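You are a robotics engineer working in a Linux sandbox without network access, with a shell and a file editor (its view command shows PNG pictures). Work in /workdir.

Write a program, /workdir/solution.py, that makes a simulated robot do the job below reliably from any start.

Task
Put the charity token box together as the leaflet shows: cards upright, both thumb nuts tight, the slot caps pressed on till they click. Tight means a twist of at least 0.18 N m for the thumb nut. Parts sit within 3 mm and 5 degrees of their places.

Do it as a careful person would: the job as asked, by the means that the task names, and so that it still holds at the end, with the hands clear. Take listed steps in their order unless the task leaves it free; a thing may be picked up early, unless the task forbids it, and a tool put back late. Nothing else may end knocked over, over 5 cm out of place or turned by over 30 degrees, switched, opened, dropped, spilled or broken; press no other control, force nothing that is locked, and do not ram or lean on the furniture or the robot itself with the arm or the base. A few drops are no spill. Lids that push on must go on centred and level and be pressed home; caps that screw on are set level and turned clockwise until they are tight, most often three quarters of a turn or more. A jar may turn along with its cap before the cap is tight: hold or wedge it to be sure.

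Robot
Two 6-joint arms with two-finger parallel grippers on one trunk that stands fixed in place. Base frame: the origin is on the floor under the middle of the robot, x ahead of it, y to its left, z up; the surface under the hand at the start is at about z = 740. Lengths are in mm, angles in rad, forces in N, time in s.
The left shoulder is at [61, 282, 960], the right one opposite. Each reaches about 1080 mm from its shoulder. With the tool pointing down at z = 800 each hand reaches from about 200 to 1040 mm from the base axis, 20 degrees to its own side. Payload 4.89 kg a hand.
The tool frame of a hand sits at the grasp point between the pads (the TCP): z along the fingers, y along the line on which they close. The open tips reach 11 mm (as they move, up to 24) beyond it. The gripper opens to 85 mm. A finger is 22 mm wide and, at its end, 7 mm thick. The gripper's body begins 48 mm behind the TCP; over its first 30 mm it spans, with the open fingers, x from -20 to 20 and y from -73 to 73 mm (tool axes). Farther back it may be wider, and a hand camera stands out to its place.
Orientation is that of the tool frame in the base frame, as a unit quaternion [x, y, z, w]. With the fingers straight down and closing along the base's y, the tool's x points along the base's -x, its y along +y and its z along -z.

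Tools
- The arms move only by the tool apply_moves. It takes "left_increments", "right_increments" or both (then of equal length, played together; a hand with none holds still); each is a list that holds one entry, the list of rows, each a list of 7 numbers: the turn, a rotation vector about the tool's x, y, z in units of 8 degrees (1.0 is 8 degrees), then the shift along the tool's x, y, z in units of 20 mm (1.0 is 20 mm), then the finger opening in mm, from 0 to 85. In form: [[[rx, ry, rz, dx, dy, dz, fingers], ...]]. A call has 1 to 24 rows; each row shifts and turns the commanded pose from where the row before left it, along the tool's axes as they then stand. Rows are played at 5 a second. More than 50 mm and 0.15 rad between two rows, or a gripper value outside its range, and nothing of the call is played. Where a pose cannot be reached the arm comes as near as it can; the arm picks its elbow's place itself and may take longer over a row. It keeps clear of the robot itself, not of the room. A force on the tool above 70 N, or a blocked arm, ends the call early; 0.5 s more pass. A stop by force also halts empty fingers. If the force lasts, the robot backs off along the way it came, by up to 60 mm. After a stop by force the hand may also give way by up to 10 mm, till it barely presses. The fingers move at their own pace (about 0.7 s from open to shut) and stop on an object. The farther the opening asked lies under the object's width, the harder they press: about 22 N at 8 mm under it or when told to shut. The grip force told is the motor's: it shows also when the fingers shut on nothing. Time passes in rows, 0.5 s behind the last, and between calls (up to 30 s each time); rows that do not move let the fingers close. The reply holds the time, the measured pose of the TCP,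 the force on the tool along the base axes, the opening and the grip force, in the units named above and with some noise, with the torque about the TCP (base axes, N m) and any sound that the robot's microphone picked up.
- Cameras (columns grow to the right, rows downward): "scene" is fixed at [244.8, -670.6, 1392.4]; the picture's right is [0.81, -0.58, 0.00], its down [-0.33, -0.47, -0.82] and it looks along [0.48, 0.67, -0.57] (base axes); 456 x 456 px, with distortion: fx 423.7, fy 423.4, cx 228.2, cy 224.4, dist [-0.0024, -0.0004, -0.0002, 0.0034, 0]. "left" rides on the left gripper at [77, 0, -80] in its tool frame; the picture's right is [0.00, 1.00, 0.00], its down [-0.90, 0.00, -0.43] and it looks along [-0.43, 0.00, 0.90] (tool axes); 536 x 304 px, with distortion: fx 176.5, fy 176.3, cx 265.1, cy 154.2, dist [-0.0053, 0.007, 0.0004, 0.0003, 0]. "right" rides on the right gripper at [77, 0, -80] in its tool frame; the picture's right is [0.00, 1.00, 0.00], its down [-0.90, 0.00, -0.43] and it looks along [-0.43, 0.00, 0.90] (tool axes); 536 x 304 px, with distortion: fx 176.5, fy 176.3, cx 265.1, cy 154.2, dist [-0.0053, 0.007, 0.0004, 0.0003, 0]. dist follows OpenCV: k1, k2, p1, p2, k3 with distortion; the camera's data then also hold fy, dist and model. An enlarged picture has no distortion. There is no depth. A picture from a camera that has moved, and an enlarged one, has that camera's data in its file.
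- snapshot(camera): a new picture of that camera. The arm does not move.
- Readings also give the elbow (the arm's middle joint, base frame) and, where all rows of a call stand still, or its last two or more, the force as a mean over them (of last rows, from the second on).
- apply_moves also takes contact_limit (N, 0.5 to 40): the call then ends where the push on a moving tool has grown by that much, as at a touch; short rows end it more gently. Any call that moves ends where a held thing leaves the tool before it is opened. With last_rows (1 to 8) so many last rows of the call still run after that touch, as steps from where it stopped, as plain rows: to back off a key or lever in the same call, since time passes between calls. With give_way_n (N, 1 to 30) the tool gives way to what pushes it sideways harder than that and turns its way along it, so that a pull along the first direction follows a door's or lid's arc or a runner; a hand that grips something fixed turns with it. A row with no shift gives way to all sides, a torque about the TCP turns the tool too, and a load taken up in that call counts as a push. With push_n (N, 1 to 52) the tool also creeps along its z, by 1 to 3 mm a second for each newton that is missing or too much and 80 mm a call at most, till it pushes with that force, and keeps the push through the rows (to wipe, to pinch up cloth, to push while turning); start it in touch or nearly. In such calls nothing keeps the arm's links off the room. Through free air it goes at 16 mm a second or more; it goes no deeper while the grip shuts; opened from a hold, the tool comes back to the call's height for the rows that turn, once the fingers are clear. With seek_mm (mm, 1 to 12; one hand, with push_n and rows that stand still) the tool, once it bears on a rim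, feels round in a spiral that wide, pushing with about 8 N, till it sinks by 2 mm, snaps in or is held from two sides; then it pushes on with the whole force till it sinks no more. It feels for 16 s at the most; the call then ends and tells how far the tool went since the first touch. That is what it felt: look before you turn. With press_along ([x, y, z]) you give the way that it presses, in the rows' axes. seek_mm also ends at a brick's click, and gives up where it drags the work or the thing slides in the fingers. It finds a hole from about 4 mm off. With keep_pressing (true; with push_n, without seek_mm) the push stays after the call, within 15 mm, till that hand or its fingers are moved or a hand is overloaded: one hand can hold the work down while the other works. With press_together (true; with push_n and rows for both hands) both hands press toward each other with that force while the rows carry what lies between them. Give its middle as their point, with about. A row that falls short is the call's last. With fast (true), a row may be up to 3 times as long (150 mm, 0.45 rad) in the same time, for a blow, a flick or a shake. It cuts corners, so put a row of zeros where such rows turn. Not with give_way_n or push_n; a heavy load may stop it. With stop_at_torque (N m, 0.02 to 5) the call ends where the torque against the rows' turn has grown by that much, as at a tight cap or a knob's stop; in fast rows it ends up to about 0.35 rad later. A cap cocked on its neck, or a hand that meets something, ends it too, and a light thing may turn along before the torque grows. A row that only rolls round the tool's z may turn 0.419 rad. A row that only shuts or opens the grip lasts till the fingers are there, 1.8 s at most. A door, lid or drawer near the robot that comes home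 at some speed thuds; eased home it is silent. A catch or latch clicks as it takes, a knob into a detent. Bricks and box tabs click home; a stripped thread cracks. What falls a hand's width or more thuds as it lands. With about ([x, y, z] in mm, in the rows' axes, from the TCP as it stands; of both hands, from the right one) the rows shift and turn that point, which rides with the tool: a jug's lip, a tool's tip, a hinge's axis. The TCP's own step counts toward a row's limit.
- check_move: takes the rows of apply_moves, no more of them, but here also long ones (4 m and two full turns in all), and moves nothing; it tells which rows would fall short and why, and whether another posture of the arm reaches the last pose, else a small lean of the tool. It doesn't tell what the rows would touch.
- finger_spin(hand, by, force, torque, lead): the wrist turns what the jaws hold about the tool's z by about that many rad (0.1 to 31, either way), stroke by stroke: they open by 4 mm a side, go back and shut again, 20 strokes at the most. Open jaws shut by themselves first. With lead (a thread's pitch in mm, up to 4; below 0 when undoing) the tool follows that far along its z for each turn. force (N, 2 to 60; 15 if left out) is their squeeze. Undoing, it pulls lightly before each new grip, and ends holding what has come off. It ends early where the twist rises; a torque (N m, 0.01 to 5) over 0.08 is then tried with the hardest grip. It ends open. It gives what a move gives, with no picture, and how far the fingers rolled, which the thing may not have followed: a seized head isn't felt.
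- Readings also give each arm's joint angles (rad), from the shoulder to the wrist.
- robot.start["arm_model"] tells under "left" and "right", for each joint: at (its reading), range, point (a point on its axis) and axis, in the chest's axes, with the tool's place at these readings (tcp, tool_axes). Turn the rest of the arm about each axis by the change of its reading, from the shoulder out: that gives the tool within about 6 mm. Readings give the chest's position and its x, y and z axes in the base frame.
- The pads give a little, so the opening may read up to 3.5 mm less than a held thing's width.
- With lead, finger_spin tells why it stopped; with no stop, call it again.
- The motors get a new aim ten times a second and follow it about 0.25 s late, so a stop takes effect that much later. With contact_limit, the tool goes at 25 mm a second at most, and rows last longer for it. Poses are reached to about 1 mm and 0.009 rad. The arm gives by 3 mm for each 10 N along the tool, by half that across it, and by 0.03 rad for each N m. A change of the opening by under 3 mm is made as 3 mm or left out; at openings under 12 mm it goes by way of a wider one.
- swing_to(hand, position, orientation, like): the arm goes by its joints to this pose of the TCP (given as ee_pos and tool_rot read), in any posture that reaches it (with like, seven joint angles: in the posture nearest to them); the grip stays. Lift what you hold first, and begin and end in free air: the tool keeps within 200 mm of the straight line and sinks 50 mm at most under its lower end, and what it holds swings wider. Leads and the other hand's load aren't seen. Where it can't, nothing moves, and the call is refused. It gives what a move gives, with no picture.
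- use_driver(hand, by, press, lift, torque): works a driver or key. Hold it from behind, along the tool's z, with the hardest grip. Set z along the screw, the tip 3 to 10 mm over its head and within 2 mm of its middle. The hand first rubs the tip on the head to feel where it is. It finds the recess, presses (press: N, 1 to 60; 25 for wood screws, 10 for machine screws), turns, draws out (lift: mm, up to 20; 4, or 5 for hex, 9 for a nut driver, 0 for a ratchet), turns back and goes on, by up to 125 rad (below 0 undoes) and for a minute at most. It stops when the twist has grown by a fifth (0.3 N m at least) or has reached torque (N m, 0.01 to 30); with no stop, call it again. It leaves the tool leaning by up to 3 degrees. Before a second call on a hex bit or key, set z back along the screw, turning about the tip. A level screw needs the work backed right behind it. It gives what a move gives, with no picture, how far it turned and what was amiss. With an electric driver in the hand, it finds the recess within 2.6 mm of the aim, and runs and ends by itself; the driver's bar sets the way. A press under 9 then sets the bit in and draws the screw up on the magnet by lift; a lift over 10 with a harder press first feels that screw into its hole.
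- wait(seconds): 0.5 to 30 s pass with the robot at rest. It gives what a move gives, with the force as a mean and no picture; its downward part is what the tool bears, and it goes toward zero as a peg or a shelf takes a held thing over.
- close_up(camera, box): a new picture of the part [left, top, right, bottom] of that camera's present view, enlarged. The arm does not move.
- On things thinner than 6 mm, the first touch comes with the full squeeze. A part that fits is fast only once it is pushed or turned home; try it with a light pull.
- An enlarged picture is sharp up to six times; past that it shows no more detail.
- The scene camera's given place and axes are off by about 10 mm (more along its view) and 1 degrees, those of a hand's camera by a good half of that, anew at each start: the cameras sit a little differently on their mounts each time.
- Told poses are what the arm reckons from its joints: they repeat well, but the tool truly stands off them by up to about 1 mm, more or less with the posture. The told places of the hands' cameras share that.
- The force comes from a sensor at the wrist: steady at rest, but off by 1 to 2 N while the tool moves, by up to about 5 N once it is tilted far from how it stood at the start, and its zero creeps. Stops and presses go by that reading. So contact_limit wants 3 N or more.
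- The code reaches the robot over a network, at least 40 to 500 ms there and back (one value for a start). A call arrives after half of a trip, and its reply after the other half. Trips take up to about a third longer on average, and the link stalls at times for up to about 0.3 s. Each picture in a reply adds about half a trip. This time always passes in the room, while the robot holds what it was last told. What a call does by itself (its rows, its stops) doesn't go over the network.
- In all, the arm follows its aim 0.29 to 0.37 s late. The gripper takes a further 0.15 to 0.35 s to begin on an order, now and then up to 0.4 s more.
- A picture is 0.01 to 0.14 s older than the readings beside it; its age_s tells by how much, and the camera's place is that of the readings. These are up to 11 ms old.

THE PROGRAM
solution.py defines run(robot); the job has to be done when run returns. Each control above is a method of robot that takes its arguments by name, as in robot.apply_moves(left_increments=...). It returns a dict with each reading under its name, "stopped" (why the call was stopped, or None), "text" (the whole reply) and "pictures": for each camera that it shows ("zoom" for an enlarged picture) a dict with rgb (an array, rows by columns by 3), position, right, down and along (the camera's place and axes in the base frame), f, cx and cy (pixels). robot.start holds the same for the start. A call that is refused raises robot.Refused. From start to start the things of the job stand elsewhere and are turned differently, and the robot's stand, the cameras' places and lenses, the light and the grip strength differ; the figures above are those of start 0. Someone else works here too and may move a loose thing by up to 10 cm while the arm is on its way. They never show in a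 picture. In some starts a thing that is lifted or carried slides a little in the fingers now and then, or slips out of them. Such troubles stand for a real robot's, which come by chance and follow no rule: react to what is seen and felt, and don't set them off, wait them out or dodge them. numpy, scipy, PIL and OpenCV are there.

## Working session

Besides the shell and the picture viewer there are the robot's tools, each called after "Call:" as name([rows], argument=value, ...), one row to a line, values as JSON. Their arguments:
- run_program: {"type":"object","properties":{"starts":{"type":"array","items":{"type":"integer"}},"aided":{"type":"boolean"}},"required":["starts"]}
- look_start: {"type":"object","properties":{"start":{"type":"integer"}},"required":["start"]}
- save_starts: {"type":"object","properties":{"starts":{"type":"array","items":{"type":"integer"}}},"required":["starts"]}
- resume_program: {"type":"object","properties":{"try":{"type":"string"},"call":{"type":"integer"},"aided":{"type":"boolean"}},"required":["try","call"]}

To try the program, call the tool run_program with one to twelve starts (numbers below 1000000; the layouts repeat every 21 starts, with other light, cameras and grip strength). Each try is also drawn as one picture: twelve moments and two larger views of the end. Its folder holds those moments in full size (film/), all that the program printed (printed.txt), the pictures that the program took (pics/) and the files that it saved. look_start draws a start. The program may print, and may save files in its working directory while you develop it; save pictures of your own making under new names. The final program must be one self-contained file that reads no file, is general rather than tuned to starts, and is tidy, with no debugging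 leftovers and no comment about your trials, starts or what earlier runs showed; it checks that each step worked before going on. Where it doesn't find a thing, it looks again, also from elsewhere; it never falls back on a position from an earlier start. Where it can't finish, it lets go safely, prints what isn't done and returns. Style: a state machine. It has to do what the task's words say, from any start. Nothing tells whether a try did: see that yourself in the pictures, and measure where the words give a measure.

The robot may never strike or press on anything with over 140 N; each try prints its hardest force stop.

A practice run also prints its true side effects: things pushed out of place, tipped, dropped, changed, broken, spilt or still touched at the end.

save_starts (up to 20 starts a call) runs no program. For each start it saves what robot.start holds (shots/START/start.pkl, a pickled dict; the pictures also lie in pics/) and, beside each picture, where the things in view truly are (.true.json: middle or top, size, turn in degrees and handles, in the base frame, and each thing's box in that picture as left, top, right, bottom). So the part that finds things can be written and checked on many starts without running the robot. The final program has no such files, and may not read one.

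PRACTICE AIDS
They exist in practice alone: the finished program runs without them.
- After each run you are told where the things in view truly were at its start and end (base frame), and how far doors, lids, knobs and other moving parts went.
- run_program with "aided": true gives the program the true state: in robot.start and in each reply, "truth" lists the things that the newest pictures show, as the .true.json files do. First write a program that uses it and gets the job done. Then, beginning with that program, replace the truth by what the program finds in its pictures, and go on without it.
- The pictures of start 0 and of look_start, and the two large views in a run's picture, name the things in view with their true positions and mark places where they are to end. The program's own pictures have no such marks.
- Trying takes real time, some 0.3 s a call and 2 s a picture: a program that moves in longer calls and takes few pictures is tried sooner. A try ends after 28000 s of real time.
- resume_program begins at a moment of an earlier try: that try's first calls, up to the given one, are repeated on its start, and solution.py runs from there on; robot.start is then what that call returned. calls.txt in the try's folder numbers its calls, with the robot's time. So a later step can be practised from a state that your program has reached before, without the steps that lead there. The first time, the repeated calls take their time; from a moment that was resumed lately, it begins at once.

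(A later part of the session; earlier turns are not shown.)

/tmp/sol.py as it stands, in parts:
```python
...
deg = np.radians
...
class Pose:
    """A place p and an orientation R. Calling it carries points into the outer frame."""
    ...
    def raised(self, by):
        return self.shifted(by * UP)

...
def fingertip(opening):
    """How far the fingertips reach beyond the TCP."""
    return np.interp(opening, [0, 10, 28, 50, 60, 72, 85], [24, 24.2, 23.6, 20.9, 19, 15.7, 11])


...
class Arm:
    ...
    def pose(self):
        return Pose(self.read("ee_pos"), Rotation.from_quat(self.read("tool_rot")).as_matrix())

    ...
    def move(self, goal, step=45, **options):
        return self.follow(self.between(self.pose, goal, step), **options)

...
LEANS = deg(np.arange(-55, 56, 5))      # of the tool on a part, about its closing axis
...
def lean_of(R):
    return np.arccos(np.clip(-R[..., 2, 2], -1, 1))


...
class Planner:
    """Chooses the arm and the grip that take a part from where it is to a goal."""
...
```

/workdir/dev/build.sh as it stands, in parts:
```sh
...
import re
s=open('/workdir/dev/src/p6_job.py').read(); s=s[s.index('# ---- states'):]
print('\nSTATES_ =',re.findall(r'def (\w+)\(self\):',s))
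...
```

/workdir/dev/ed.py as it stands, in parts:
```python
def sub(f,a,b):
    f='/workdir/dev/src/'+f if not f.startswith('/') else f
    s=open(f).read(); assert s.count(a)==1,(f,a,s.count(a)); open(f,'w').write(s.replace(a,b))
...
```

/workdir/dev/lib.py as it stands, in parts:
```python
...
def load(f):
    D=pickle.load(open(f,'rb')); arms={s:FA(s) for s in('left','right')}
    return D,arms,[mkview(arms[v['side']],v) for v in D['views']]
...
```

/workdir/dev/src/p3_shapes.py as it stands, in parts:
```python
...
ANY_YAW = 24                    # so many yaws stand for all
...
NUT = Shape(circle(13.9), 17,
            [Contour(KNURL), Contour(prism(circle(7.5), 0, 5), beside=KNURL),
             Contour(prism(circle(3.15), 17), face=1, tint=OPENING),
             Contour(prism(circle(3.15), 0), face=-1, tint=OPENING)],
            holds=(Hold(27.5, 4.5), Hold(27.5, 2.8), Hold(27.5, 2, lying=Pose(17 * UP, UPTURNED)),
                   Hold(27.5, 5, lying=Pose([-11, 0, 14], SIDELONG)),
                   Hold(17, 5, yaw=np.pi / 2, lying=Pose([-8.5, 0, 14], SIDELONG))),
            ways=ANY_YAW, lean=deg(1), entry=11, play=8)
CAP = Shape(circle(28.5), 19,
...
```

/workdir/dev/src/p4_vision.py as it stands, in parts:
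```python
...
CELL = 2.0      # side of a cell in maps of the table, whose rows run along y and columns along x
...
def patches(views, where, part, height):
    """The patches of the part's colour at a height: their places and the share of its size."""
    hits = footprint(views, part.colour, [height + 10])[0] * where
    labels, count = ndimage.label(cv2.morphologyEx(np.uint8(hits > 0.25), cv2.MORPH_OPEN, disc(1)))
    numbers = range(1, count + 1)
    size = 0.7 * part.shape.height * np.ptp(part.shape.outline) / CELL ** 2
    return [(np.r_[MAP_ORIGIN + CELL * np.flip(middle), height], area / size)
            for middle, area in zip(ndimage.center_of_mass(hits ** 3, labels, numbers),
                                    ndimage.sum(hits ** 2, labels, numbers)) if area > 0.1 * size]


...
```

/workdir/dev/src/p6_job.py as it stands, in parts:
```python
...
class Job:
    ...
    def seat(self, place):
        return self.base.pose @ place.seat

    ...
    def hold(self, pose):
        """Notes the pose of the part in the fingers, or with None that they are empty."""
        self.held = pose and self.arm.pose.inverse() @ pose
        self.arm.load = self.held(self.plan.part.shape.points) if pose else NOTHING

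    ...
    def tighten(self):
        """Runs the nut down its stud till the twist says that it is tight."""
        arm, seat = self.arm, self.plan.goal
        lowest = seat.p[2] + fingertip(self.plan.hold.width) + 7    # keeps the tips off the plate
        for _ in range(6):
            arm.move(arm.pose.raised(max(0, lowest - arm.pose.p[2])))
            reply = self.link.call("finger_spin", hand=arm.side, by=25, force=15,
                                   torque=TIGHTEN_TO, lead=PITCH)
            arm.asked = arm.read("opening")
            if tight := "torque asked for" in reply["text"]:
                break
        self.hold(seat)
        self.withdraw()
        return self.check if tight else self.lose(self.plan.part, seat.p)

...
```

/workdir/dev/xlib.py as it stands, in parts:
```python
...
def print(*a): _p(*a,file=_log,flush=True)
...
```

```bash
cd /workdir/dev && grep -A7 "\[tighten\]" ../runs/021_start2/log.txt | cut -c1-420 | head -16; python3 - <<'E'
from ed import *
sub('p3_shapes.py', "ways=ANY_YAW, lean=deg(1), entry=11", "ways=ANY_YAW, lean=deg(11), entry=11")
sub('p4_vision.py', "    size = 0.7 * part.shape.height * np.ptp(part.shape.outline) / CELL ** 2\n",
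 "    girth = np.sqrt(cv2.contourArea(np.float32(part.shape.outline)))\n    size = 0.8 * part.shape.height * girth / CELL ** 2\n")
sub('p6_job.py', """        lowest = seat.p[2] + fingertip(self.plan.hold.width) + 7    # keeps the tips off the plate
        for _ in range(6):
            arm.move(arm.pose.raised(max(0, lowest - arm.pose.p[2])))
""", """        start, tips = arm.pose, fingertip(self.plan.hold.width)
        lowest = seat.p[2] + tips + 7 + 20 * lean_of(start.R)   # keeps the tips off the plate
        for _ in range(6):
            arm.move(Pose([*start.p[:2], max(arm.pose.p[2], lowest)], arm.pose.R))
""")
E
cat > x8.py <<'E'

# dev: force a lean on the nuts
_costs = Planner.costs
def _fc(self, arm, hold, pose, gap, seated):
    c = _costs(self, arm, hold, pose, gap, seated)
    if seated and self.part.shape is NUT and _S['job'].base.pose.p[0] < 880:
        want = deg(10) if 'left' in _S['job'].place.name else deg(5)
        c = c + 1000 * (abs(abs(LEANS) - want) > 0.01)[:, None]
    return c
Planner.costs = _fc
E
./build.sh dev/x8.py
```

```text
  [tighten] #214 t=385.4
    #216 finger_spin t=452.1 ['hand', 'by', 'force', 'torque', 'lead'] p=[800.0, 251.5, 898.2] F=[-0.5, -0.4, 0.6] T=[0.07, -0.06, -0.01] op=40.7 fingers rolled: 18.151 | strokes: 7
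    #218 finger_spin t=517.5 ['hand', 'by', 'force', 'torque', 'lead'] p=[800.0, 251.5, 896.0] F=[-0.5, 0.1, 0.5] T=[0.0, -0.05, 0.0] op=40.7 fingers rolled: 15.708 | strokes: 6
    #220 finger_spin t=554.7 ['hand', 'by', 'force', 'torque', 'lead'] p=[799.6, 251.3, 898.0] F=[-0.9, -0.4, 0.6] T=[0.06, -0.1, -0.01] op=40.7 fingers rolled: 3.962 | strokes: 4 | stopped: the twist at the wrist rose to the torque asked for
  [check] #222 t=557.3
    fit NUT black #224 sup=0.98 at=[798.77 250.76 869.94] d=[ 0.87 -1.89  1.94] r=[-0.69 -0.77  0.3 ] TRUE-est=[ 1.1  1.1 -2.4] yaw-0.0 tilt0
== RELAY NUT black to [680. -20.] tilt 0 from [934.92  -9.02 740.  ] right lean 20/20 w 27.5 cost 42 cpu 0.5
  [locate] #224 t=559.3
--
  [tighten] #254 t=613.9
    #256 finger_spin t=682.3 ['hand', 'by', 'force', 'torque', 'lead'] p=[828.7, -16.6, 897.4] F=[0.6, -0.2, 0.0] T=[0.01, 0.09, 0.01] op=40.7 fingers rolled: 18.326 | strokes: 7
    #258 finger_spin t=747.5 ['hand', 'by', 'force', 'torque', 'lead'] p=[829.3, -16.9, 896.8] F=[0.4, -0.1, 0.6] T=[0.0, 0.06, 0.02] op=40.7 fingers rolled: 15.708 | strokes: 6
    #260 finger_spin t=784.1 ['hand', 'by', 'force', 'torque', 'lead'] p=[829.1, -16.7, 898.5] F=[0.5, 0.0, 0.8] T=[-0.02, 0.09, 0.01] op=40.7 fingers rolled: 3.526 | strokes: 4 | stopped: the twist at the wrist rose to the torque asked for
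  [check] #262 t=786.8
    fit NUT black #264 sup=0.99 at=[828.23 -16.78 869.59] d=[ 0.03 -0.91  1.59] r=[-1.69 -0.66  0.17] TRUE-est=[ 0.5 -0.3 -2.1] yaw0.0 tilt0
== blue cap from [ 907.98 -308.51  740.  ] right lean 15/15 w 57 cost 32 cpu 0.1
1765
STATES_ = ['survey', 'calibrate', 'take_stock', 'choose', 'locate', 'inspect', 'scan', 'search', 'pick', 'carry', 'set_down', 'align', 'insert', 'tighten', 'unscrew', 'check', 'press', 'reverse_plate', 'finish']
```

Call:
run_program(starts=[15,36,0,13,9,17,4,5], aided=true)

```text
start 15: the program ran to its end; ended at 1009 s after 365 calls; force stops 0; side effects: none; picture: runs/022_start15/film.png
truly, at the start (base frame, mm): token tube middle [1056.0, 397.0, 791.0], turned 20.0 degrees; token tube middle [835.0, 309.0, 791.0], turned 82.0 degrees; token tube middle [870.0, 399.0, 791.0], turned 31.0 degrees; top plate middle [886.0, 205.0, 746.0], turned 1.0 degrees; blue cause card middle [918.0, -288.0, 770.0], turned 3.0 degrees; yellow cause card middle [920.0, -330.0, 770.0], turned 3.0 degrees; red cause card middle [915.0, -246.0, 770.0], turned 3.0 degrees; thumb nut middle [746.0, -182.0, 748.0], turned 106.0 degrees; thumb nut middle [710.0, -235.0, 748.0], turned 60.0 degrees; blue slot cap middle [764.0, -449.0, 749.0], turned -41.0 degrees; yellow slot cap middle [834.0, -235.0, 749.0], turned -19.0 degrees; red slot cap middle [760.0, 15.0, 749.0], turned -42.0 degrees
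truly, at the end (base frame, mm): token tube middle [908.0, 38.0, 809.0], turned -43.0 degrees; token tube middle [897.0, -98.0, 809.0], turned 75.0 degrees; token tube middle [902.0, -29.0, 809.0], turned -43.0 degrees; top plate middle [902.0, -29.0, 862.0], turned -95.0 degrees; blue cause card middle [846.0, 43.0, 783.0], turned -95.0 degrees; yellow cause card middle [840.0, -25.0, 783.0], turned 85.0 degrees; red cause card middle [835.0, -93.0, 783.0], turned -93.0 degrees; thumb nut middle [914.0, 105.0, 876.0], turned 85.0 degrees; thumb nut middle [891.0, -164.0, 876.0], turned 36.0 degrees; blue slot cap middle [907.0, 39.0, 872.0], turned -93.0 degrees; yellow slot cap middle [902.0, -29.0, 872.0], turned -95.0 degrees; red slot cap middle [896.0, -97.0, 872.0], turned -94.0 degrees
The token box is put together.

start 36: the program ran to its end; ended at 1006 s after 397 calls; force stops 0; side effects: none; picture: runs/022_start36/film.png
truly, at the start (base frame, mm): token tube middle [1056.0, 397.0, 791.0], turned 20.0 degrees; token tube middle [835.0, 309.0, 791.0], turned 82.0 degrees; token tube middle [870.0, 399.0, 791.0], turned 31.0 degrees; top plate middle [886.0, 205.0, 746.0], turned 1.0 degrees; blue cause card middle [918.0, -288.0, 770.0], turned 3.0 degrees; yellow cause card middle [920.0, -330.0, 770.0], turned 3.0 degrees; red cause card middle [915.0, -246.0, 770.0], turned 3.0 degrees; thumb nut middle [746.0, -182.0, 748.0], turned 106.0 degrees; thumb nut middle [710.0, -235.0, 748.0], turned 60.0 degrees; blue slot cap middle [764.0, -449.0, 749.0], turned -41.0 degrees; yellow slot cap middle [834.0, -235.0, 749.0], turned -19.0 degrees; red slot cap middle [760.0, 15.0, 749.0], turned -42.0 degrees
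truly, at the end (base frame, mm): token tube middle [910.0, 38.0, 809.0], turned -40.0 degrees; token tube middle [898.0, -98.0, 809.0], turned 75.0 degrees; token tube middle [904.0, -30.0, 809.0], turned -46.0 degrees; top plate middle [904.0, -29.0, 862.0], turned -96.0 degrees; blue cause card middle [849.0, 44.0, 783.0], turned -96.0 degrees; yellow cause card middle [843.0, -25.0, 783.0], turned 84.0 degrees; red cause card middle [835.0, -91.0, 783.0], turned -96.0 degrees; thumb nut middle [891.0, -164.0, 876.0], turned 81.0 degrees; thumb nut middle [917.0, 105.0, 876.0], turned 31.0 degrees; blue slot cap middle [911.0, 38.0, 872.0], turned 85.0 degrees; yellow slot cap middle [904.0, -29.0, 872.0], turned -96.0 degrees; red slot cap middle [897.0, -97.0, 872.0], turned -96.0 degrees
The token box is put together.

start 0: the program ran to its end; ended at 1075 s after 406 calls; force stops 0; side effects: none; picture: runs/022_start0/film.png
truly, at the start (base frame, mm): token tube middle [716.0, 369.0, 791.0], turned 16.0 degrees; token tube middle [913.0, 356.0, 791.0], turned -124.0 degrees; token tube middle [791.0, 441.0, 791.0], turned -11.0 degrees; top plate middle [773.0, 216.0, 746.0], turned -3.0 degrees; blue cause card middle [950.0, -248.0, 770.0], turned 28.0 degrees; yellow cause card middle [969.0, -285.0, 770.0], turned 28.0 degrees; red cause card middle [930.0, -211.0, 770.0], turned 28.0 degrees; thumb nut middle [842.0, -332.0, 748.0], turned -1.0 degrees; thumb nut middle [691.0, -64.0, 748.0], turned -151.0 degrees; blue slot cap middle [725.0, -210.0, 749.0], turned 37.0 degrees; yellow slot cap middle [933.0, -121.0, 749.0], turned 63.0 degrees; red slot cap middle [769.0, -434.0, 749.0], turned -8.0 degrees; token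 box base middle [797.0, 7.0, 809.0], turned -90.0 degrees
truly, at the end (base frame, mm): token tube middle [817.0, -61.0, 809.0], turned -38.0 degrees; token tube middle [819.0, 76.0, 809.0], turned 172.0 degrees; token tube middle [818.0, 7.0, 809.0], turned -91.0 degrees; top plate middle [817.0, 7.0, 862.0], turned -91.0 degrees; blue cause card middle [757.0, 77.0, 783.0], turned -91.0 degrees; yellow cause card middle [756.0, 8.0, 783.0], turned 89.0 degrees; red cause card middle [755.0, -60.0, 783.0], turned 89.0 degrees; thumb nut middle [815.0, -128.0, 876.0], turned 0.0 degrees; thumb nut middle [820.0, 142.0, 876.0], turned 54.0 degrees; blue slot cap middle [818.0, 75.0, 872.0], turned 91.0 degrees; yellow slot cap middle [817.0, 7.0, 872.0], turned 89.0 degrees; red slot cap middle [816.0, -61.0, 872.0], turned 89.0 degrees
The token box is put together.

start 13: the program ran to its end; ended at 1623 s after 578 calls; force stops 0; side effects: none; picture: runs/022_start13/film.png
truly, at the start (base frame, mm): token tube middle [630.0, 208.0, 791.0], turned -56.0 degrees; token tube middle [621.0, 369.0, 791.0], turned -124.0 degrees; token tube middle [731.0, 466.0, 791.0], turned 146.0 degrees; top plate middle [838.0, 337.0, 746.0], turned -7.0 degrees; blue cause card middle [890.0, -172.0, 770.0], turned 6.0 degrees; yellow cause card middle [895.0, -214.0, 770.0], turned 6.0 degrees; red cause card middle [885.0, -130.0, 770.0], turned 6.0 degrees; thumb nut middle [635.0, -145.0, 748.0], turned -144.0 degrees; thumb nut middle [950.0, -64.0, 748.0], turned 122.0 degrees; blue slot cap middle [659.0, -56.0, 749.0], turned 37.0 degrees; yellow slot cap middle [779.0, -351.0, 749.0], turned -178.0 degrees; red slot cap middle [863.0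, -299.0, 749.0], turned -52.0 degrees
truly, at the end (base frame, mm): token tube middle [794.0, 86.0, 809.0], turned -103.0 degrees; token tube middle [795.0, 18.0, 809.0], turned -173.0 degrees; token tube middle [793.0, 154.0, 809.0], turned 68.0 degrees; top plate middle [794.0, 86.0, 862.0], turned -89.0 degrees; blue cause card middle [735.0, 153.0, 783.0], turned -89.0 degrees; yellow cause card middle [729.0, 86.0, 783.0], turned 91.0 degrees; red cause card middle [730.0, 17.0, 783.0], turned 91.0 degrees; thumb nut middle [792.0, 221.0, 876.0], turned 74.0 degrees; thumb nut middle [797.0, -49.0, 880.0], turned -81.0 degrees; blue slot cap middle [659.0, -56.0, 749.0], turned 37.0 degrees; yellow slot cap middle [779.0, -351.0, 749.0], turned -178.0 degrees; red slot cap middle [863.0, -299.0, 749.0], turned -52.0 degrees
Can't go on: a part of the box is nowhere to be seen
Not done: the blue card is not in its place; the red card is not in its place; the right thumb nut is not in its place; the blue cap is not in its place; the yellow cap is not in its place; the red cap is not in its place.

start 9: the program ran to its end; ended at 2199 s after 1034 calls; force stops 0; side effects: none; picture: runs/022_start9/film.png
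truly, at the start (base frame, mm): token tube middle [869.0, 423.0, 791.0], turned 69.0 degrees; token tube middle [834.0, 293.0, 791.0], turned 79.0 degrees; token tube middle [1004.0, 31.0, 791.0], turned -125.0 degrees; top plate middle [903.0, 181.0, 746.0], turned -2.0 degrees; blue cause card middle [831.0, -261.0, 770.0], turned -34.0 degrees; yellow cause card middle [808.0, -295.0, 770.0], turned -34.0 degrees; red cause card middle [854.0, -226.0, 770.0], turned -34.0 degrees; thumb nut middle [912.0, -310.0, 748.0], turned -143.0 degrees; thumb nut middle [763.0, -67.0, 748.0], turned 171.0 degrees; blue slot cap middle [804.0, -415.0, 749.0], turned -61.0 degrees; yellow slot cap middle [720.0, -299.0, 749.0], turned -116.0 degrees; red slot cap middle [995.0, -174.0, 749.0], turned -90.0 degrees; card rack middle [831.0, -261.0, 748.0], turned -124.0 degrees
truly, at the end (base frame, mm): token tube middle [884.0, -26.0, 809.0], turned 7.0 degrees; token tube middle [879.0, -94.0, 809.0], turned 43.0 degrees; token tube middle [890.0, 42.0, 809.0], turned -172.0 degrees; top plate middle [884.0, -26.0, 862.0], turned -94.0 degrees; blue cause card middle [826.0, 45.0, 783.0], turned -94.0 degrees; yellow cause card middle [829.0, -7.0, 791.0], turned 107.0 degrees; red cause card middle [815.0, -89.0, 783.0], turned 86.0 degrees; thumb nut middle [912.0, -310.0, 748.0], turned -143.0 degrees; thumb nut middle [895.0, 108.0, 879.0], turned 62.0 degrees; blue slot cap middle [804.0, -415.0, 749.0], turned -61.0 degrees; yellow slot cap middle [720.0, -299.0, 749.0], turned -116.0 degrees; red slot cap middle [995.0, -174.0, 749.0], turned -90.0 degrees
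Can't go on: all tries at the yellow card have failed
Not done: the yellow card is not in its place; the red card is not in its place; the left thumb nut is not in its place; the right thumb nut is not in its place; the blue cap is not in its place; the yellow cap is not in its place; the red cap is not in its place.

start 17: the program ran to its end; ended at 1528 s after 708 calls; force stops 0; side effects: none; picture: runs/022_start17/film.png
truly, at the start (base frame, mm): token tube middle [709.0, 101.0, 791.0], turned -28.0 degrees; token tube middle [922.0, 332.0, 791.0], turned -144.0 degrees; token tube middle [1093.0, 248.0, 791.0], turned -61.0 degrees; top plate middle [845.0, 223.0, 746.0], turned -5.0 degrees; blue cause card middle [780.0, -281.0, 770.0], turned 2.0 degrees; yellow cause card middle [781.0, -323.0, 770.0], turned 2.0 degrees; red cause card middle [778.0, -239.0, 770.0], turned 2.0 degrees; thumb nut middle [641.0, -334.0, 748.0], turned 54.0 degrees; thumb nut middle [972.0, 23.0, 748.0], turned -77.0 degrees; blue slot cap middle [688.0, -120.0, 749.0], turned 180.0 degrees; yellow slot cap middle [872.0, -243.0, 749.0], turned -139.0 degrees; red slot cap middle [987.0, -168.0, 749.0], turned 98.0 degrees; card rack middle [780.0, -281.0, 748.0], turned -88.0 degrees; token box base middle [826.0, 18.0, 809.0], turned -95.0 degrees
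truly, at the end (base frame, mm): token tube middle [838.0, -51.0, 809.0], turned -13.0 degrees; token tube middle [844.0, 17.0, 809.0], turned 150.0 degrees; token tube middle [849.0, 85.0, 809.0], turned -116.0 degrees; top plate middle [844.0, 17.0, 862.0], turned -95.0 degrees; blue cause card middle [788.0, 90.0, 783.0], turned -95.0 degrees; yellow cause card middle [786.0, 21.0, 783.0], turned 85.0 degrees; red cause card middle [777.0, -46.0, 783.0], turned 85.0 degrees; thumb nut middle [856.0, 152.0, 880.0], turned 15.0 degrees; thumb nut middle [972.0, 23.0, 748.0], turned -77.0 degrees; blue slot cap middle [688.0, -120.0, 749.0], turned 180.0 degrees; yellow slot cap middle [872.0, -243.0, 749.0], turned -139.0 degrees; red slot cap middle [987.0, -168.0, 749.0], turned 98.0 degrees
Can't go on: all tries at the yellow card have failed
Not done: the yellow card is not in its place; the left thumb nut is not in its place; the right thumb nut is not in its place; the blue cap is not in its place; the yellow cap is not in its place; the red cap is not in its place.

start 4: the program ran to its end; ended at 1069 s after 448 calls; force stops 0; side effects: none; picture: runs/022_start4/film.png
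truly, at the start (base frame, mm): token tube middle [648.0, 85.0, 791.0], turned -109.0 degrees; token tube middle [689.0, 266.0, 791.0], turned -135.0 degrees; token tube middle [797.0, 236.0, 791.0], turned -161.0 degrees; top plate middle [918.0, 73.0, 746.0], turned -81.0 degrees; blue cause card middle [912.0, -317.0, 770.0], turned -7.0 degrees; yellow cause card middle [907.0, -359.0, 770.0], turned -7.0 degrees; red cause card middle [917.0, -275.0, 770.0], turned -7.0 degrees; thumb nut middle [911.0, -476.0, 748.0], turned -30.0 degrees; thumb nut middle [668.0, -41.0, 748.0], turned -98.0 degrees; blue slot cap middle [815.0, -324.0, 749.0], turned -75.0 degrees; yellow slot cap middle [655.0, -358.0, 749.0], turned -92.0 degrees; red slot cap middle [821.0, -431.0, 749.0], turned 7.0 degrees; card rack middle [912.0, -317.0, 748.0], turned -97.0 degrees; token box base middle [790.0, -33.0, 809.0], turned -89.0 degrees
truly, at the end (base frame, mm): token tube middle [808.0, -101.0, 809.0], turned -97.0 degrees; token tube middle [807.0, -33.0, 809.0], turned 163.0 degrees; token tube middle [807.0, 35.0, 809.0], turned 150.0 degrees; top plate middle [807.0, -33.0, 862.0], turned -89.0 degrees; blue cause card middle [745.0, 34.0, 783.0], turned -89.0 degrees; yellow cause card middle [746.0, -33.0, 783.0], turned 92.0 degrees; red cause card middle [746.0, -101.0, 783.0], turned 91.0 degrees; thumb nut middle [809.0, -168.0, 876.0], turned -22.0 degrees; thumb nut middle [807.0, 102.0, 876.0], turned 107.0 degrees; blue slot cap middle [806.0, 35.0, 872.0], turned -89.0 degrees; yellow slot cap middle [807.0, -33.0, 872.0], turned -90.0 degrees; red slot cap middle [808.0, -101.0, 872.0], turned 91.0 degrees
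The token box is put together.

start 5: the program ran to its end; ended at 1362 s after 686 calls; force stops 0; side effects: none; picture: runs/022_start5/film.png
truly, at the start (base frame, mm): token tube middle [696.0, 596.0, 791.0], turned 10.0 degrees; token tube middle [956.0, 370.0, 791.0], turned -82.0 degrees; token tube middle [942.0, 530.0, 791.0], turned 179.0 degrees; top plate middle [688.0, 341.0, 746.0], turned 91.0 degrees; blue cause card middle [859.0, -71.0, 770.0], turned 2.0 degrees; yellow cause card middle [861.0, -113.0, 770.0], turned 2.0 degrees; red cause card middle [858.0, -29.0, 770.0], turned 2.0 degrees; thumb nut middle [767.0, -5.0, 748.0], turned 154.0 degrees; thumb nut middle [961.0, 302.0, 748.0], turned 128.0 degrees; blue slot cap middle [780.0, -239.0, 749.0], turned -34.0 degrees; yellow slot cap middle [1039.0, -167.0, 749.0], turned 121.0 degrees; red slot cap middle [981.0, 102.0, 749.0], turned -35.0 degrees; token box base middle [831.0, 208.0, 809.0], turned -85.0 degrees; card rack middle [859.0, -71.0, 748.0], turned -88.0 degrees
truly, at the end (base frame, mm): token tube middle [856.0, 143.0, 809.0], turned -60.0 degrees; token tube middle [848.0, 211.0, 809.0], turned -138.0 degrees; token tube middle [841.0, 278.0, 809.0], turned 118.0 degrees; top plate middle [848.0, 211.0, 862.0], turned 96.0 degrees; blue cause card middle [782.0, 273.0, 783.0], turned -84.0 degrees; yellow cause card middle [790.0, 204.0, 783.0], turned -84.0 degrees; red cause card middle [797.0, 137.0, 783.0], turned 96.0 degrees; thumb nut middle [833.0, 345.0, 880.0], turned 35.0 degrees; thumb nut middle [961.0, 302.0, 748.0], turned 128.0 degrees; blue slot cap middle [780.0, -239.0, 749.0], turned -34.0 degrees; yellow slot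 cap middle [1039.0, -167.0, 749.0], turned 121.0 degrees; red slot cap middle [981.0, 102.0, 749.0], turned -35.0 degrees
Can't go on: a part of the box is nowhere to be seen
Not done: the blue card is not in its place; the yellow card is not in its place; the red card is not in its place; the left thumb nut is not in its place; the right thumb nut is not in its place; the blue cap is not in its place; the yellow cap is not in its place; the red cap is not in its place.
```

```bash
cd /workdir; python3 dev/st.py 022 420; for s in 15 36 13 5; do echo "## $s"; grep -E "^== .*nut|finger_spin" runs/022_start$s/log.txt | sed "s/\['hand'.*'lead'\]//" | cut -c1-220 | head -9; done
```

```text
022_start0 | yellow card: lpc ai ai ai ai ai check; left nut: lpc ai seek tighten scan search inspect; left nut: locate pick tighten check; right nut: locate pick scan search inspect; right nut: lpc ai seek tighten check; blue cap: lpc ai seek check press; red cap: lpc ai seek check press inspect finish seek
022_start13 | left nut: lpc ai seek tighten scan search inspect; NOPLAN blue card: scan search survey search survey search inspect; blue card: lpc ai ai ai check; NOPLAN red card: scan search survey search inspect; red card: lpc ai ai ai ai check; left nut: locate pick tighten check; right nut: lpc ai tighten scan search inspect; NOPLAN blue card: scan search survey search survey search survey search survey finish seek
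022_start15 | blue card: locate MOVED pick carry ai check; top plate: lpc ai seek check; right nut: lpc ai seek tighten check; blue cap: lpc ai seek check press; red cap: lpc ai seek check press inspect finish seek
022_start17 | blue card: lpc ai ai check; red card: lpc ai ai ai check; T blue: lpc ai seek check; left nut: lpc ai seek tighten scan search inspect; NOPLAN yellow card: scan search survey search inspect; NOPLAN yellow card: scan search inspect; NOPLAN yellow card: scan search inspect; NOPLAN yellow card: scan search inspect; NOPLAN yellow card: scan search inspect; NOPLAN yellow card: scan search inspect; NOPLAN yellow card: scan
022_start36 | red card: lpc ai check inspect; left nut: lpc ai tighten check inspect; red cap: locate pick scan search inspect; red cap: lpc ai check press inspect finish
022_start4 | yellow card: locate MOVED; yellow card: lpc ai ai check; red card: lpc ai ai check; left nut: lpc ai seek tighten scan search inspect; left nut: locate pick tighten check; red cap: lpc ai seek check press inspect; NOPLAN yellow card: scan search survey search inspect; yellow card: lpc ai ai ai check finish seek
022_start5 | top plate: lpc ai seek check; left nut: lpc ai seek tighten scan search inspect; NOPLAN blue card: scan search survey search survey search survey search inspect; NOPLAN blue card: scan search survey search survey search survey search inspect; NOPLAN blue card: scan search survey search survey search inspect; RELAY CARD blue: locate pick scan search inspect; NOPLAN blue card: scan search inspect; NOPLAN blue card: sca
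022_start9 | left nut: lpc ai tighten scan search inspect; NOPLAN blue card: scan search survey search survey search inspect; blue card: lpc ai ai ai ai ai inspect carry ai check inspect; NOPLAN blue card: scan search inspect; RELAY CARD blue: lpc set_down scan search inspect; blue card: lpc ai ai ai check; NOPLAN yellow card: scan search survey search inspect; NOPLAN yellow card: scan search inspect; NOPLAN yellow card: scan sea
## 15
== left thumb nut from [ 746.68 -181.79  740.  ] left lean 5/5 w 27.5 cost 26 cpu 0.4
    #246 finger_spin t=522.9  p=[913.8, 105.6, 894.6] F=[0.6, -0.2, 0.7] T=[0.03, 0.1, 0.0] op=41.9 fingers rolled: 18.151 | strokes: 7
    #248 finger_spin t=588.9  p=[912.7, 105.7, 899.8] F=[0.5, 0.3, 0.4] T=[-0.01, 0.07, -0.02] op=41.3 fingers rolled: 12.566 | strokes: 7
    #250 finger_spin t=628.1  p=[911.5, 105.2, 900.8] F=[0.2, -0.1, 0.1] T=[0.04, 0.05, -0.01] op=40.8 fingers rolled: 5.288 | strokes: 4 | stopped: the twist at the wrist rose to the torque asked for
== right thumb nut from [ 709.9  -234.77  740.  ] right lean 0/0 w 27.5 cost 19 cpu 0.2
    #272 finger_spin t=733.8  p=[890.8, -162.1, 898.5] F=[0.8, -0.2, -0.8] T=[0.05, 0.1, 0.01] op=41.6 fingers rolled: 18.326 | strokes: 7
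    #274 finger_spin t=801.4  p=[891.4, -162.6, 897.0] F=[0.4, 0.1, -0.5] T=[-0.01, 0.04, 0.02] op=41.6 fingers rolled: 15.708 | strokes: 6
    #276 finger_spin t=838.0  p=[890.6, -162.4, 897.6] F=[0.5, 0.0, -0.4] T=[0.02, 0.06, 0.02] op=40.8 fingers rolled: 3.491 | strokes: 4 | stopped: the twist at the wrist rose to the torque asked for
COST {'apply_moves': [243, 786, 635], 'close_up': [109, 203, 0], 'apply_moves+seek_mm': [4, 119, 36], 'finger_spin': [6, 680, 339], 'apply_moves+right_increments': [3, 24, 6]}
## 36
== left thumb nut from [ 710.78 -234.49  740.  ] left lean 5/5 w 27.5 cost 26 cpu 0.5
    #248 finger_spin t=493.3  p=[915.6, 105.7, 895.6] F=[0.1, 0.0, -0.9] T=[-0.01, 0.0, 0.01] op=40.0 fingers rolled: 13.84 | strokes: 9
    #250 finger_spin t=561.6  p=[916.9, 106.1, 897.4] F=[-0.3, -0.6, -0.7] T=[0.05, -0.05, 0.0] op=41.2 fingers rolled: 16.755 | strokes: 6
    #252 finger_spin t=600.8  p=[915.4, 106.1, 899.3] F=[0.0, -0.9, -0.5] T=[0.09, -0.03, 0.02] op=40.9 fingers rolled: 5.288 | strokes: 4 | stopped: the twist at the wrist rose to the torque asked for
== right thumb nut from [ 746.81 -180.97  740.  ] right lean 0/0 w 27.5 cost 19 cpu 0.2
    #279 finger_spin t=708.0  p=[890.3, -163.4, 896.5] F=[0.4, -0.2, -0.6] T=[0.03, 0.07, 0.0] op=41.2 fingers rolled: 18.326 | strokes: 7
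    #281 finger_spin t=775.0  p=[891.4, -162.9, 896.7] F=[-0.2, -0.3, -0.2] T=[0.04, -0.03, 0.01] op=40.9 fingers rolled: 15.708 | strokes: 6
    #283 finger_spin t=812.5  p=[890.5, -163.8, 897.9] F=[-0.1, -0.3, -0.4] T=[0.04, 0.0, 0.02] op=40.3 fingers rolled: 4.032 | strokes: 4 | stopped: the twist at the wrist rose to the torque asked for
COST {'apply_moves': [261, 798, 639], 'close_up': [127, 203, 0], 'finger_spin': [6, 688, 352], 'apply_moves+right_increments': [3, 22, 6]}
## 13
== left thumb nut from [ 635.21 -144.92  740.  ] left lean 10/10 w 27.5 cost 29 cpu 0.4
    #193 finger_spin t=486.8  p=[788.1, 220.6, 905.1] F=[-0.3, -0.5, 0.7] T=[0.04, -0.02, 0.02] op=40.3 fingers rolled: 14.12 | strokes: 9
    #195 finger_spin t=553.8  p=[784.7, 218.9, 913.3] F=[-0.2, -0.5, 0.5] T=[0.05, -0.01, 0.02] op=0.0 fingers rolled: 9.39 | strokes: 6 | stopped: the grip shut on nothing
    #197 finger_spin t=557.8  p=[788.4, 221.1, 913.4] F=[-0.7, -0.7, 1.1] T=[0.09, -0.04, 0.02] op=0.0 fingers rolled: 0.0 | strokes: 0 | stopped: the jaws are shut, and hold nothing
    #199 finger_spin t=561.9  p=[788.4, 221.1, 913.4] F=[-0.5, -0.5, 0.9] T=[0.04, -0.03, 0.01] op=0.0 fingers rolled: 0.0 | strokes: 0 | stopped: the jaws are shut, and hold nothing
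    #201 finger_spin t=565.9  p=[789.5, 220.6, 913.2] F=[-0.3, -0.7, 0.2] T=[0.07, -0.02, 0.02] op=0.0 fingers rolled: 0.0 | strokes: 0 | stopped: the jaws are shut, and hold nothing
    #203 finger_spin t=570.0  p=[789.8, 221.6, 913.5] F=[-0.3, -0.7, 0.3] T=[0.07, -0.03, 0.02] op=0.0 fingers rolled: 0.0 | strokes: 0 | stopped: the jaws are shut, and hold nothing
== left thumb nut from [792.5  220.56 870.7 ] left lean 9/10 w 27.5 cost 41 cpu 0.2
    #428 finger_spin t=1154.2  p=[793.9, 220.8, 900.1] F=[0.5, 0.0, -0.5] T=[-0.01, 0.09, 0.01] op=40.3 fingers rolled: 13.858 | strokes: 9
## 5
== left thumb nut from [766.74  -4.82 740.  ] left lean 10/10 w 27.5 cost 29 cpu 0.4
    #193 finger_spin t=379.6  p=[829.2, 343.5, 906.6] F=[0.3, -0.5, -0.1] T=[0.06, 0.02, -0.01] op=40.0 fingers rolled: 10.455 | strokes: 8
    #195 finger_spin t=411.3  p=[825.5, 341.6, 914.1] F=[0.6, -0.7, 0.4] T=[0.08, 0.08, 0.01] op=0.0 fingers rolled: 3.299 | strokes: 3 | stopped: the grip shut on nothing
    #197 finger_spin t=414.3  p=[830.1, 344.0, 914.0] F=[0.4, -0.4, 0.7] T=[0.03, 0.07, -0.01] op=0.0 fingers rolled: 0.0 | strokes: 0 | stopped: the jaws are shut, and hold nothing
    #199 finger_spin t=417.4  p=[830.1, 344.0, 914.0] F=[0.5, -0.5, 0.9] T=[0.05, 0.08, 0.0] op=0.0 fingers rolled: 0.0 | strokes: 0 | stopped: the jaws are shut, and hold nothing
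    #201 finger_spin t=420.5  p=[830.1, 344.0, 914.0] F=[0.5, -0.6, 0.9] T=[0.07, 0.06, 0.0] op=0.0 fingers rolled: 0.0 | strokes: 0 | stopped: the jaws are shut, and hold nothing
    #203 finger_spin t=423.5  p=[830.5, 345.0, 914.1] F=[0.6, -0.5, 1.0] T=[0.04, 0.09, 0.0] op=0.0 fingers rolled: 0.0 | strokes: 0 | stopped: the jaws are shut, and hold nothing
COST {'apply_moves': [396, 1326, 1225], 'close_up': [282, 402, 0], 'apply_moves+seek_mm': [2, 92, 34], 'finger_spin': [6, 196, 106]}
```

```bash
cd /workdir && for s in 13 5 17 9; do echo "## $s"; awk '/\[tighten\]/{t=1} t&&/\[inspect\]/{n++} n==1' runs/022_start$s/log.txt | awk '/^==|\[scan/{exit} 1' | grep -v "SOCKETS.*sup=0.[0-5]" | cut -c1-170 | sed -n '1p;3p;6,22p'; done
```

```text
## 13
  [inspect] #218 t=608.3
    fit SOCKETS green #225 sup=1.00 at=[776.01  85.3  740.  ] d=[-0.   -0.02 -0.  ] r=[-0. -0.  0.] TRUE-est=[-0.   0.7 -0.5] yaw0.5 tilt0
    fit SOCKETS green #225 sup=0.61 at=[775.12 184.62 740.  ] d=[-0.88 -1.38 -0.  ] r=[ 0.   -0.    0.62] TRUE-est=[  0.9 -98.6  -0.5] yaw0.4 tilt0
    fit SOCKETS green #225 sup=0.60 at=[775.12 184.59 740.  ] d=[ 0.   -0.03 -0.  ] r=[ 0. -0. -0.] TRUE-est=[  0.9 -98.6  -0.5] yaw0.4 tilt0
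    fit PLATE white #225 sup=0.78 at=[793.48  85.32 856.59] d=[ 0.13 -0.53  0.59] r=[-0.96 -0.14  0.01] TRUE-est=[-0.6  0.7 -0.6] yaw0.5 tilt0
    fit CARD red #225 sup=0.40 at=[733.2   17.23 757.71] d=[-0.3   0.6  -0.09] r=[ 0.25 -0.02 -1.17] TRUE-est=[-4.1  0.8  0.3] yaw1.7 tilt10
    fit CARD red #232 sup=0.38 at=[733.46  16.55 762.18] d=[0.37 0.85 4.38] r=[-0.17  0.95  0.42] TRUE-est=[-4.5  1.9 -4.2] yaw0.1 tilt10
    fit CARD yellow #225 sup=0.83 at=[732.37  85.16 758.14] d=[-0.24  0.37  0.34] r=[ 0.59 -0.95  0.27] TRUE-est=[-1.1  0.4 -0.1] yaw0.2 tilt0
    fit CARD blue #225 sup=0.34 at=[731.61 153.25 757.69] d=[-0.33  0.19 -0.11] r=[ 0.18 -0.56  0.78] TRUE-est=[-4.5 -0.5  0.3] yaw-0.3 tilt10
    fit CARD blue #239 sup=0.32 at=[731.84 153.32 762.27] d=[-0.4   0.42  4.47] r=[0.1  1.52 0.9 ] TRUE-est=[-4.8  0.3 -4.3] yaw-0.4 tilt10
## 5
  [inspect] #218 t=453.6
    fit SOCKETS green #225 sup=0.99 at=[829.47 208.78 740.  ] d=[-0.    0.01 -0.  ] r=[ 0.  0. -0.] TRUE-est=[ 0.5  0.2 -0.5] yaw-0.1 tilt0
    fit SOCKETS green #225 sup=0.60 at=[819.22 304.88 740.  ] d=[-0.78  2.88 -0.  ] r=[0.   0.   0.19] TRUE-est=[ 10.8 -95.9  -0.5] yaw-0.2 tilt0
    fit PLATE white #225 sup=0.79 at=[847.19 210.24 856.36] d=[ 0.43 -0.23  0.36] r=[0.02 0.08 0.12] TRUE-est=[ 0.8  0.8 -0.4] yaw-0.2 tilt0
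    fit CARD red #225 sup=0.54 at=[792.32 134.33 757.88] d=[ 2.06 -0.87  0.08] r=[1.7  0.13 0.45] TRUE-est=[5.4 2.8 0.1] yaw-0.6 tilt10
    fit CARD yellow #225 sup=0.37 at=[784.23 204.91 757.81] d=[-0.97 -1.39  0.01] r=[-0.54  0.17 -1.12] TRUE-est=[ 5.5 -0.9  0.2] yaw1.0 tilt10
    fit CARD yellow #232 sup=0.47 at=[788.98 203.67 758.  ] d=[0.77 3.19 0.2 ] r=[-1.63 -0.42  0.04] TRUE-est=[0.3 0.1 0. ] yaw-0.2 tilt10
    fit CARD blue #225 sup=0.44 at=[776.67 271.61 757.98] d=[-0.09 -1.81  0.18] r=[ 1.11  0.15 -0.2 ] TRUE-est=[5.8 1.5 0. ] yaw0.1 tilt10
    fit CARD blue #239 sup=0.49 at=[778.73 272.49 763.15] d=[-0.75  0.33  5.35] r=[-4.59  0.1   0.15] TRUE-est=[ 1.3  0.3 -5.1] yaw-0.3 tilt10
## 17
  [inspect] #268 t=514.8
    fit SOCKETS green #275 sup=0.87 at=[826.68  17.91 740.  ] d=[ 0.   -0.01 -0.  ] r=[-0. -0.  0.] TRUE-est=[ 0.3  0.1 -0.5] yaw-0.2 tilt0
    fit PLATE white #275 sup=0.79 at=[843.77  16.27 857.08] d=[ 0.21 -0.83  1.08] r=[-0.9   0.16  0.22] TRUE-est=[ 0.1  0.8 -1.1] yaw-0.4 tilt0
    fit CARD red #275 sup=0.97 at=[778.58 -46.62 759.44] d=[0.34 1.47 1.64] r=[ 1.16 -0.32  0.38] TRUE-est=[-1.1  0.4 -1.4] yaw-0.6 tilt0
    fit CARD yellow #275 sup=0.39 at=[781.69  20.75 758.72] d=[ 0.94 -1.07  0.92] r=[-0.45 -0.31 -0.32] TRUE-est=[ 4.1  0.1 -0.7] yaw0.1 tilt10
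    fit CARD yellow #282 sup=0.44 at=[785.18  21.26 759.46] d=[0.13 2.36 1.66] r=[-1.5  -0.33 -0.06] TRUE-est=[ 0.2 -0.4 -1.4] yaw-0.2 tilt10
    fit CARD blue #275 sup=0.91 at=[788.85  89.86 760.07] d=[-0.53  0.28  2.27] r=[0.78 0.15 0.23] TRUE-est=[-0.5  0.2 -2.1] yaw-0.4 tilt0
## 9
  [inspect] #248 t=539.7
    fit SOCKETS green #255 sup=0.87 at=[867.8  -24.46 740.  ] d=[ 0.   -0.01 -0.  ] r=[ 0. -0. -0.] TRUE-est=[-0.8 -0.5 -0.5] yaw0.1 tilt0
    fit PLATE white #255 sup=0.80 at=[884.38 -25.56 856.43] d=[-0.08 -1.39  0.43] r=[-0.08  0.05  0.  ] TRUE-est=[-0.4 -0.4 -0.4] yaw0.1 tilt0
    fit CARD red #255 sup=0.84 at=[817.32 -89.06 757.05] d=[ 0.02 -1.76 -0.75] r=[ 4.1  -0.14 -0.05] TRUE-est=[-0.5 -0.1  1. ] yaw0.1 tilt10
    fit CARD red #262 sup=0.34 at=[818.45 -89.8  758.76] d=[ 0.68 -0.58  0.96] r=[-3.15  0.03 -0.02] TRUE-est=[-4.8  0.9 -0.7] yaw0.1 tilt10
    fit CARD yellow #255 sup=0.82 at=[822.33 -20.97 756.85] d=[-0.25 -1.61 -0.95] r=[ 3.61  0.65 -0.18] TRUE-est=[-1.7 -0.9  1.2] yaw0.2 tilt10
    fit CARD yellow #269 sup=0.30 at=[823.85 -21.68 762.72] d=[ 0.35 -0.04  4.92] r=[-2.01  0.06  0.24] TRUE-est=[-5.7 -0.2 -4.7] yaw-0.2 tilt10
    fit CARD blue #255 sup=0.42 at=[828.25  47.26 756.6 ] d=[-0.74 -0.54 -1.2 ] r=[-0.32  0.61  0.33] TRUE-est=[-4.4  0.   1.4] yaw-0.3 tilt10
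    fit CARD blue #276 sup=0.41 at=[828.46  46.58 762.02] d=[-0.07 -0.29  4.22] r=[-1.9   1.08  0.04] TRUE-est=[-5.2  0.9 -4. ] yaw0.1 tilt10
```

```bash
cd /workdir/dev && cat > s2.py <<'E'
"when did cards lean in their slots"
import glob,pickle,sys
for d in sorted(sum((glob.glob(f'/workdir/runs/{n}*') for n in sys.argv[1:]),[])):
    try: D=pickle.load(open(d+'/data.pkl','rb'))
    except: continue
    last={}; ev=[]; prev=None; other={}
    for v in D['views']:
        for t in v['truth'] or []:
            if 'cause' in t['name'] and abs(t['centre'][2]-783)<1.5:
                k=t['name'][:3]
                if (t['tilt']>3)!=(last.get(k,0)>3): ev.append(f"{k}:{t['tilt']}@{v['n']}{v['state']}")
                last[k]=t['tilt']
            elif 'cause' not in t['name']: other[t['name']]=t['tilt']
    if ev or max(other.values())>1: print(d[-11:],ev[:8],{k:v for k,v in other.items() if v>1})
E
python3 s2.py 019 020 021 022
```

```text
/020_start8 ['red:10@304find_box', 'blu:11@306find_box', 'yel:11@306find_box'] {'top plate': 10}
022_start13 ['blu:10@207scan', 'red:10@207scan', 'blu:0@338check', 'red:1@418check', 'blu:10@465scan', 'yel:10@465scan', 'red:10@465scan'] {}
022_start17 ['blu:8@183align', 'blu:0@257scan', 'yel:10@257scan'] {}
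/022_start4 ['yel:10@221scan', 'yel:0@447check'] {}
/022_start5 ['blu:10@207scan', 'yel:10@207scan', 'red:10@207scan'] {}
/022_start9 ['blu:10@237scan', 'yel:10@237scan', 'red:10@237scan', 'blu:3@500check'] {}
```

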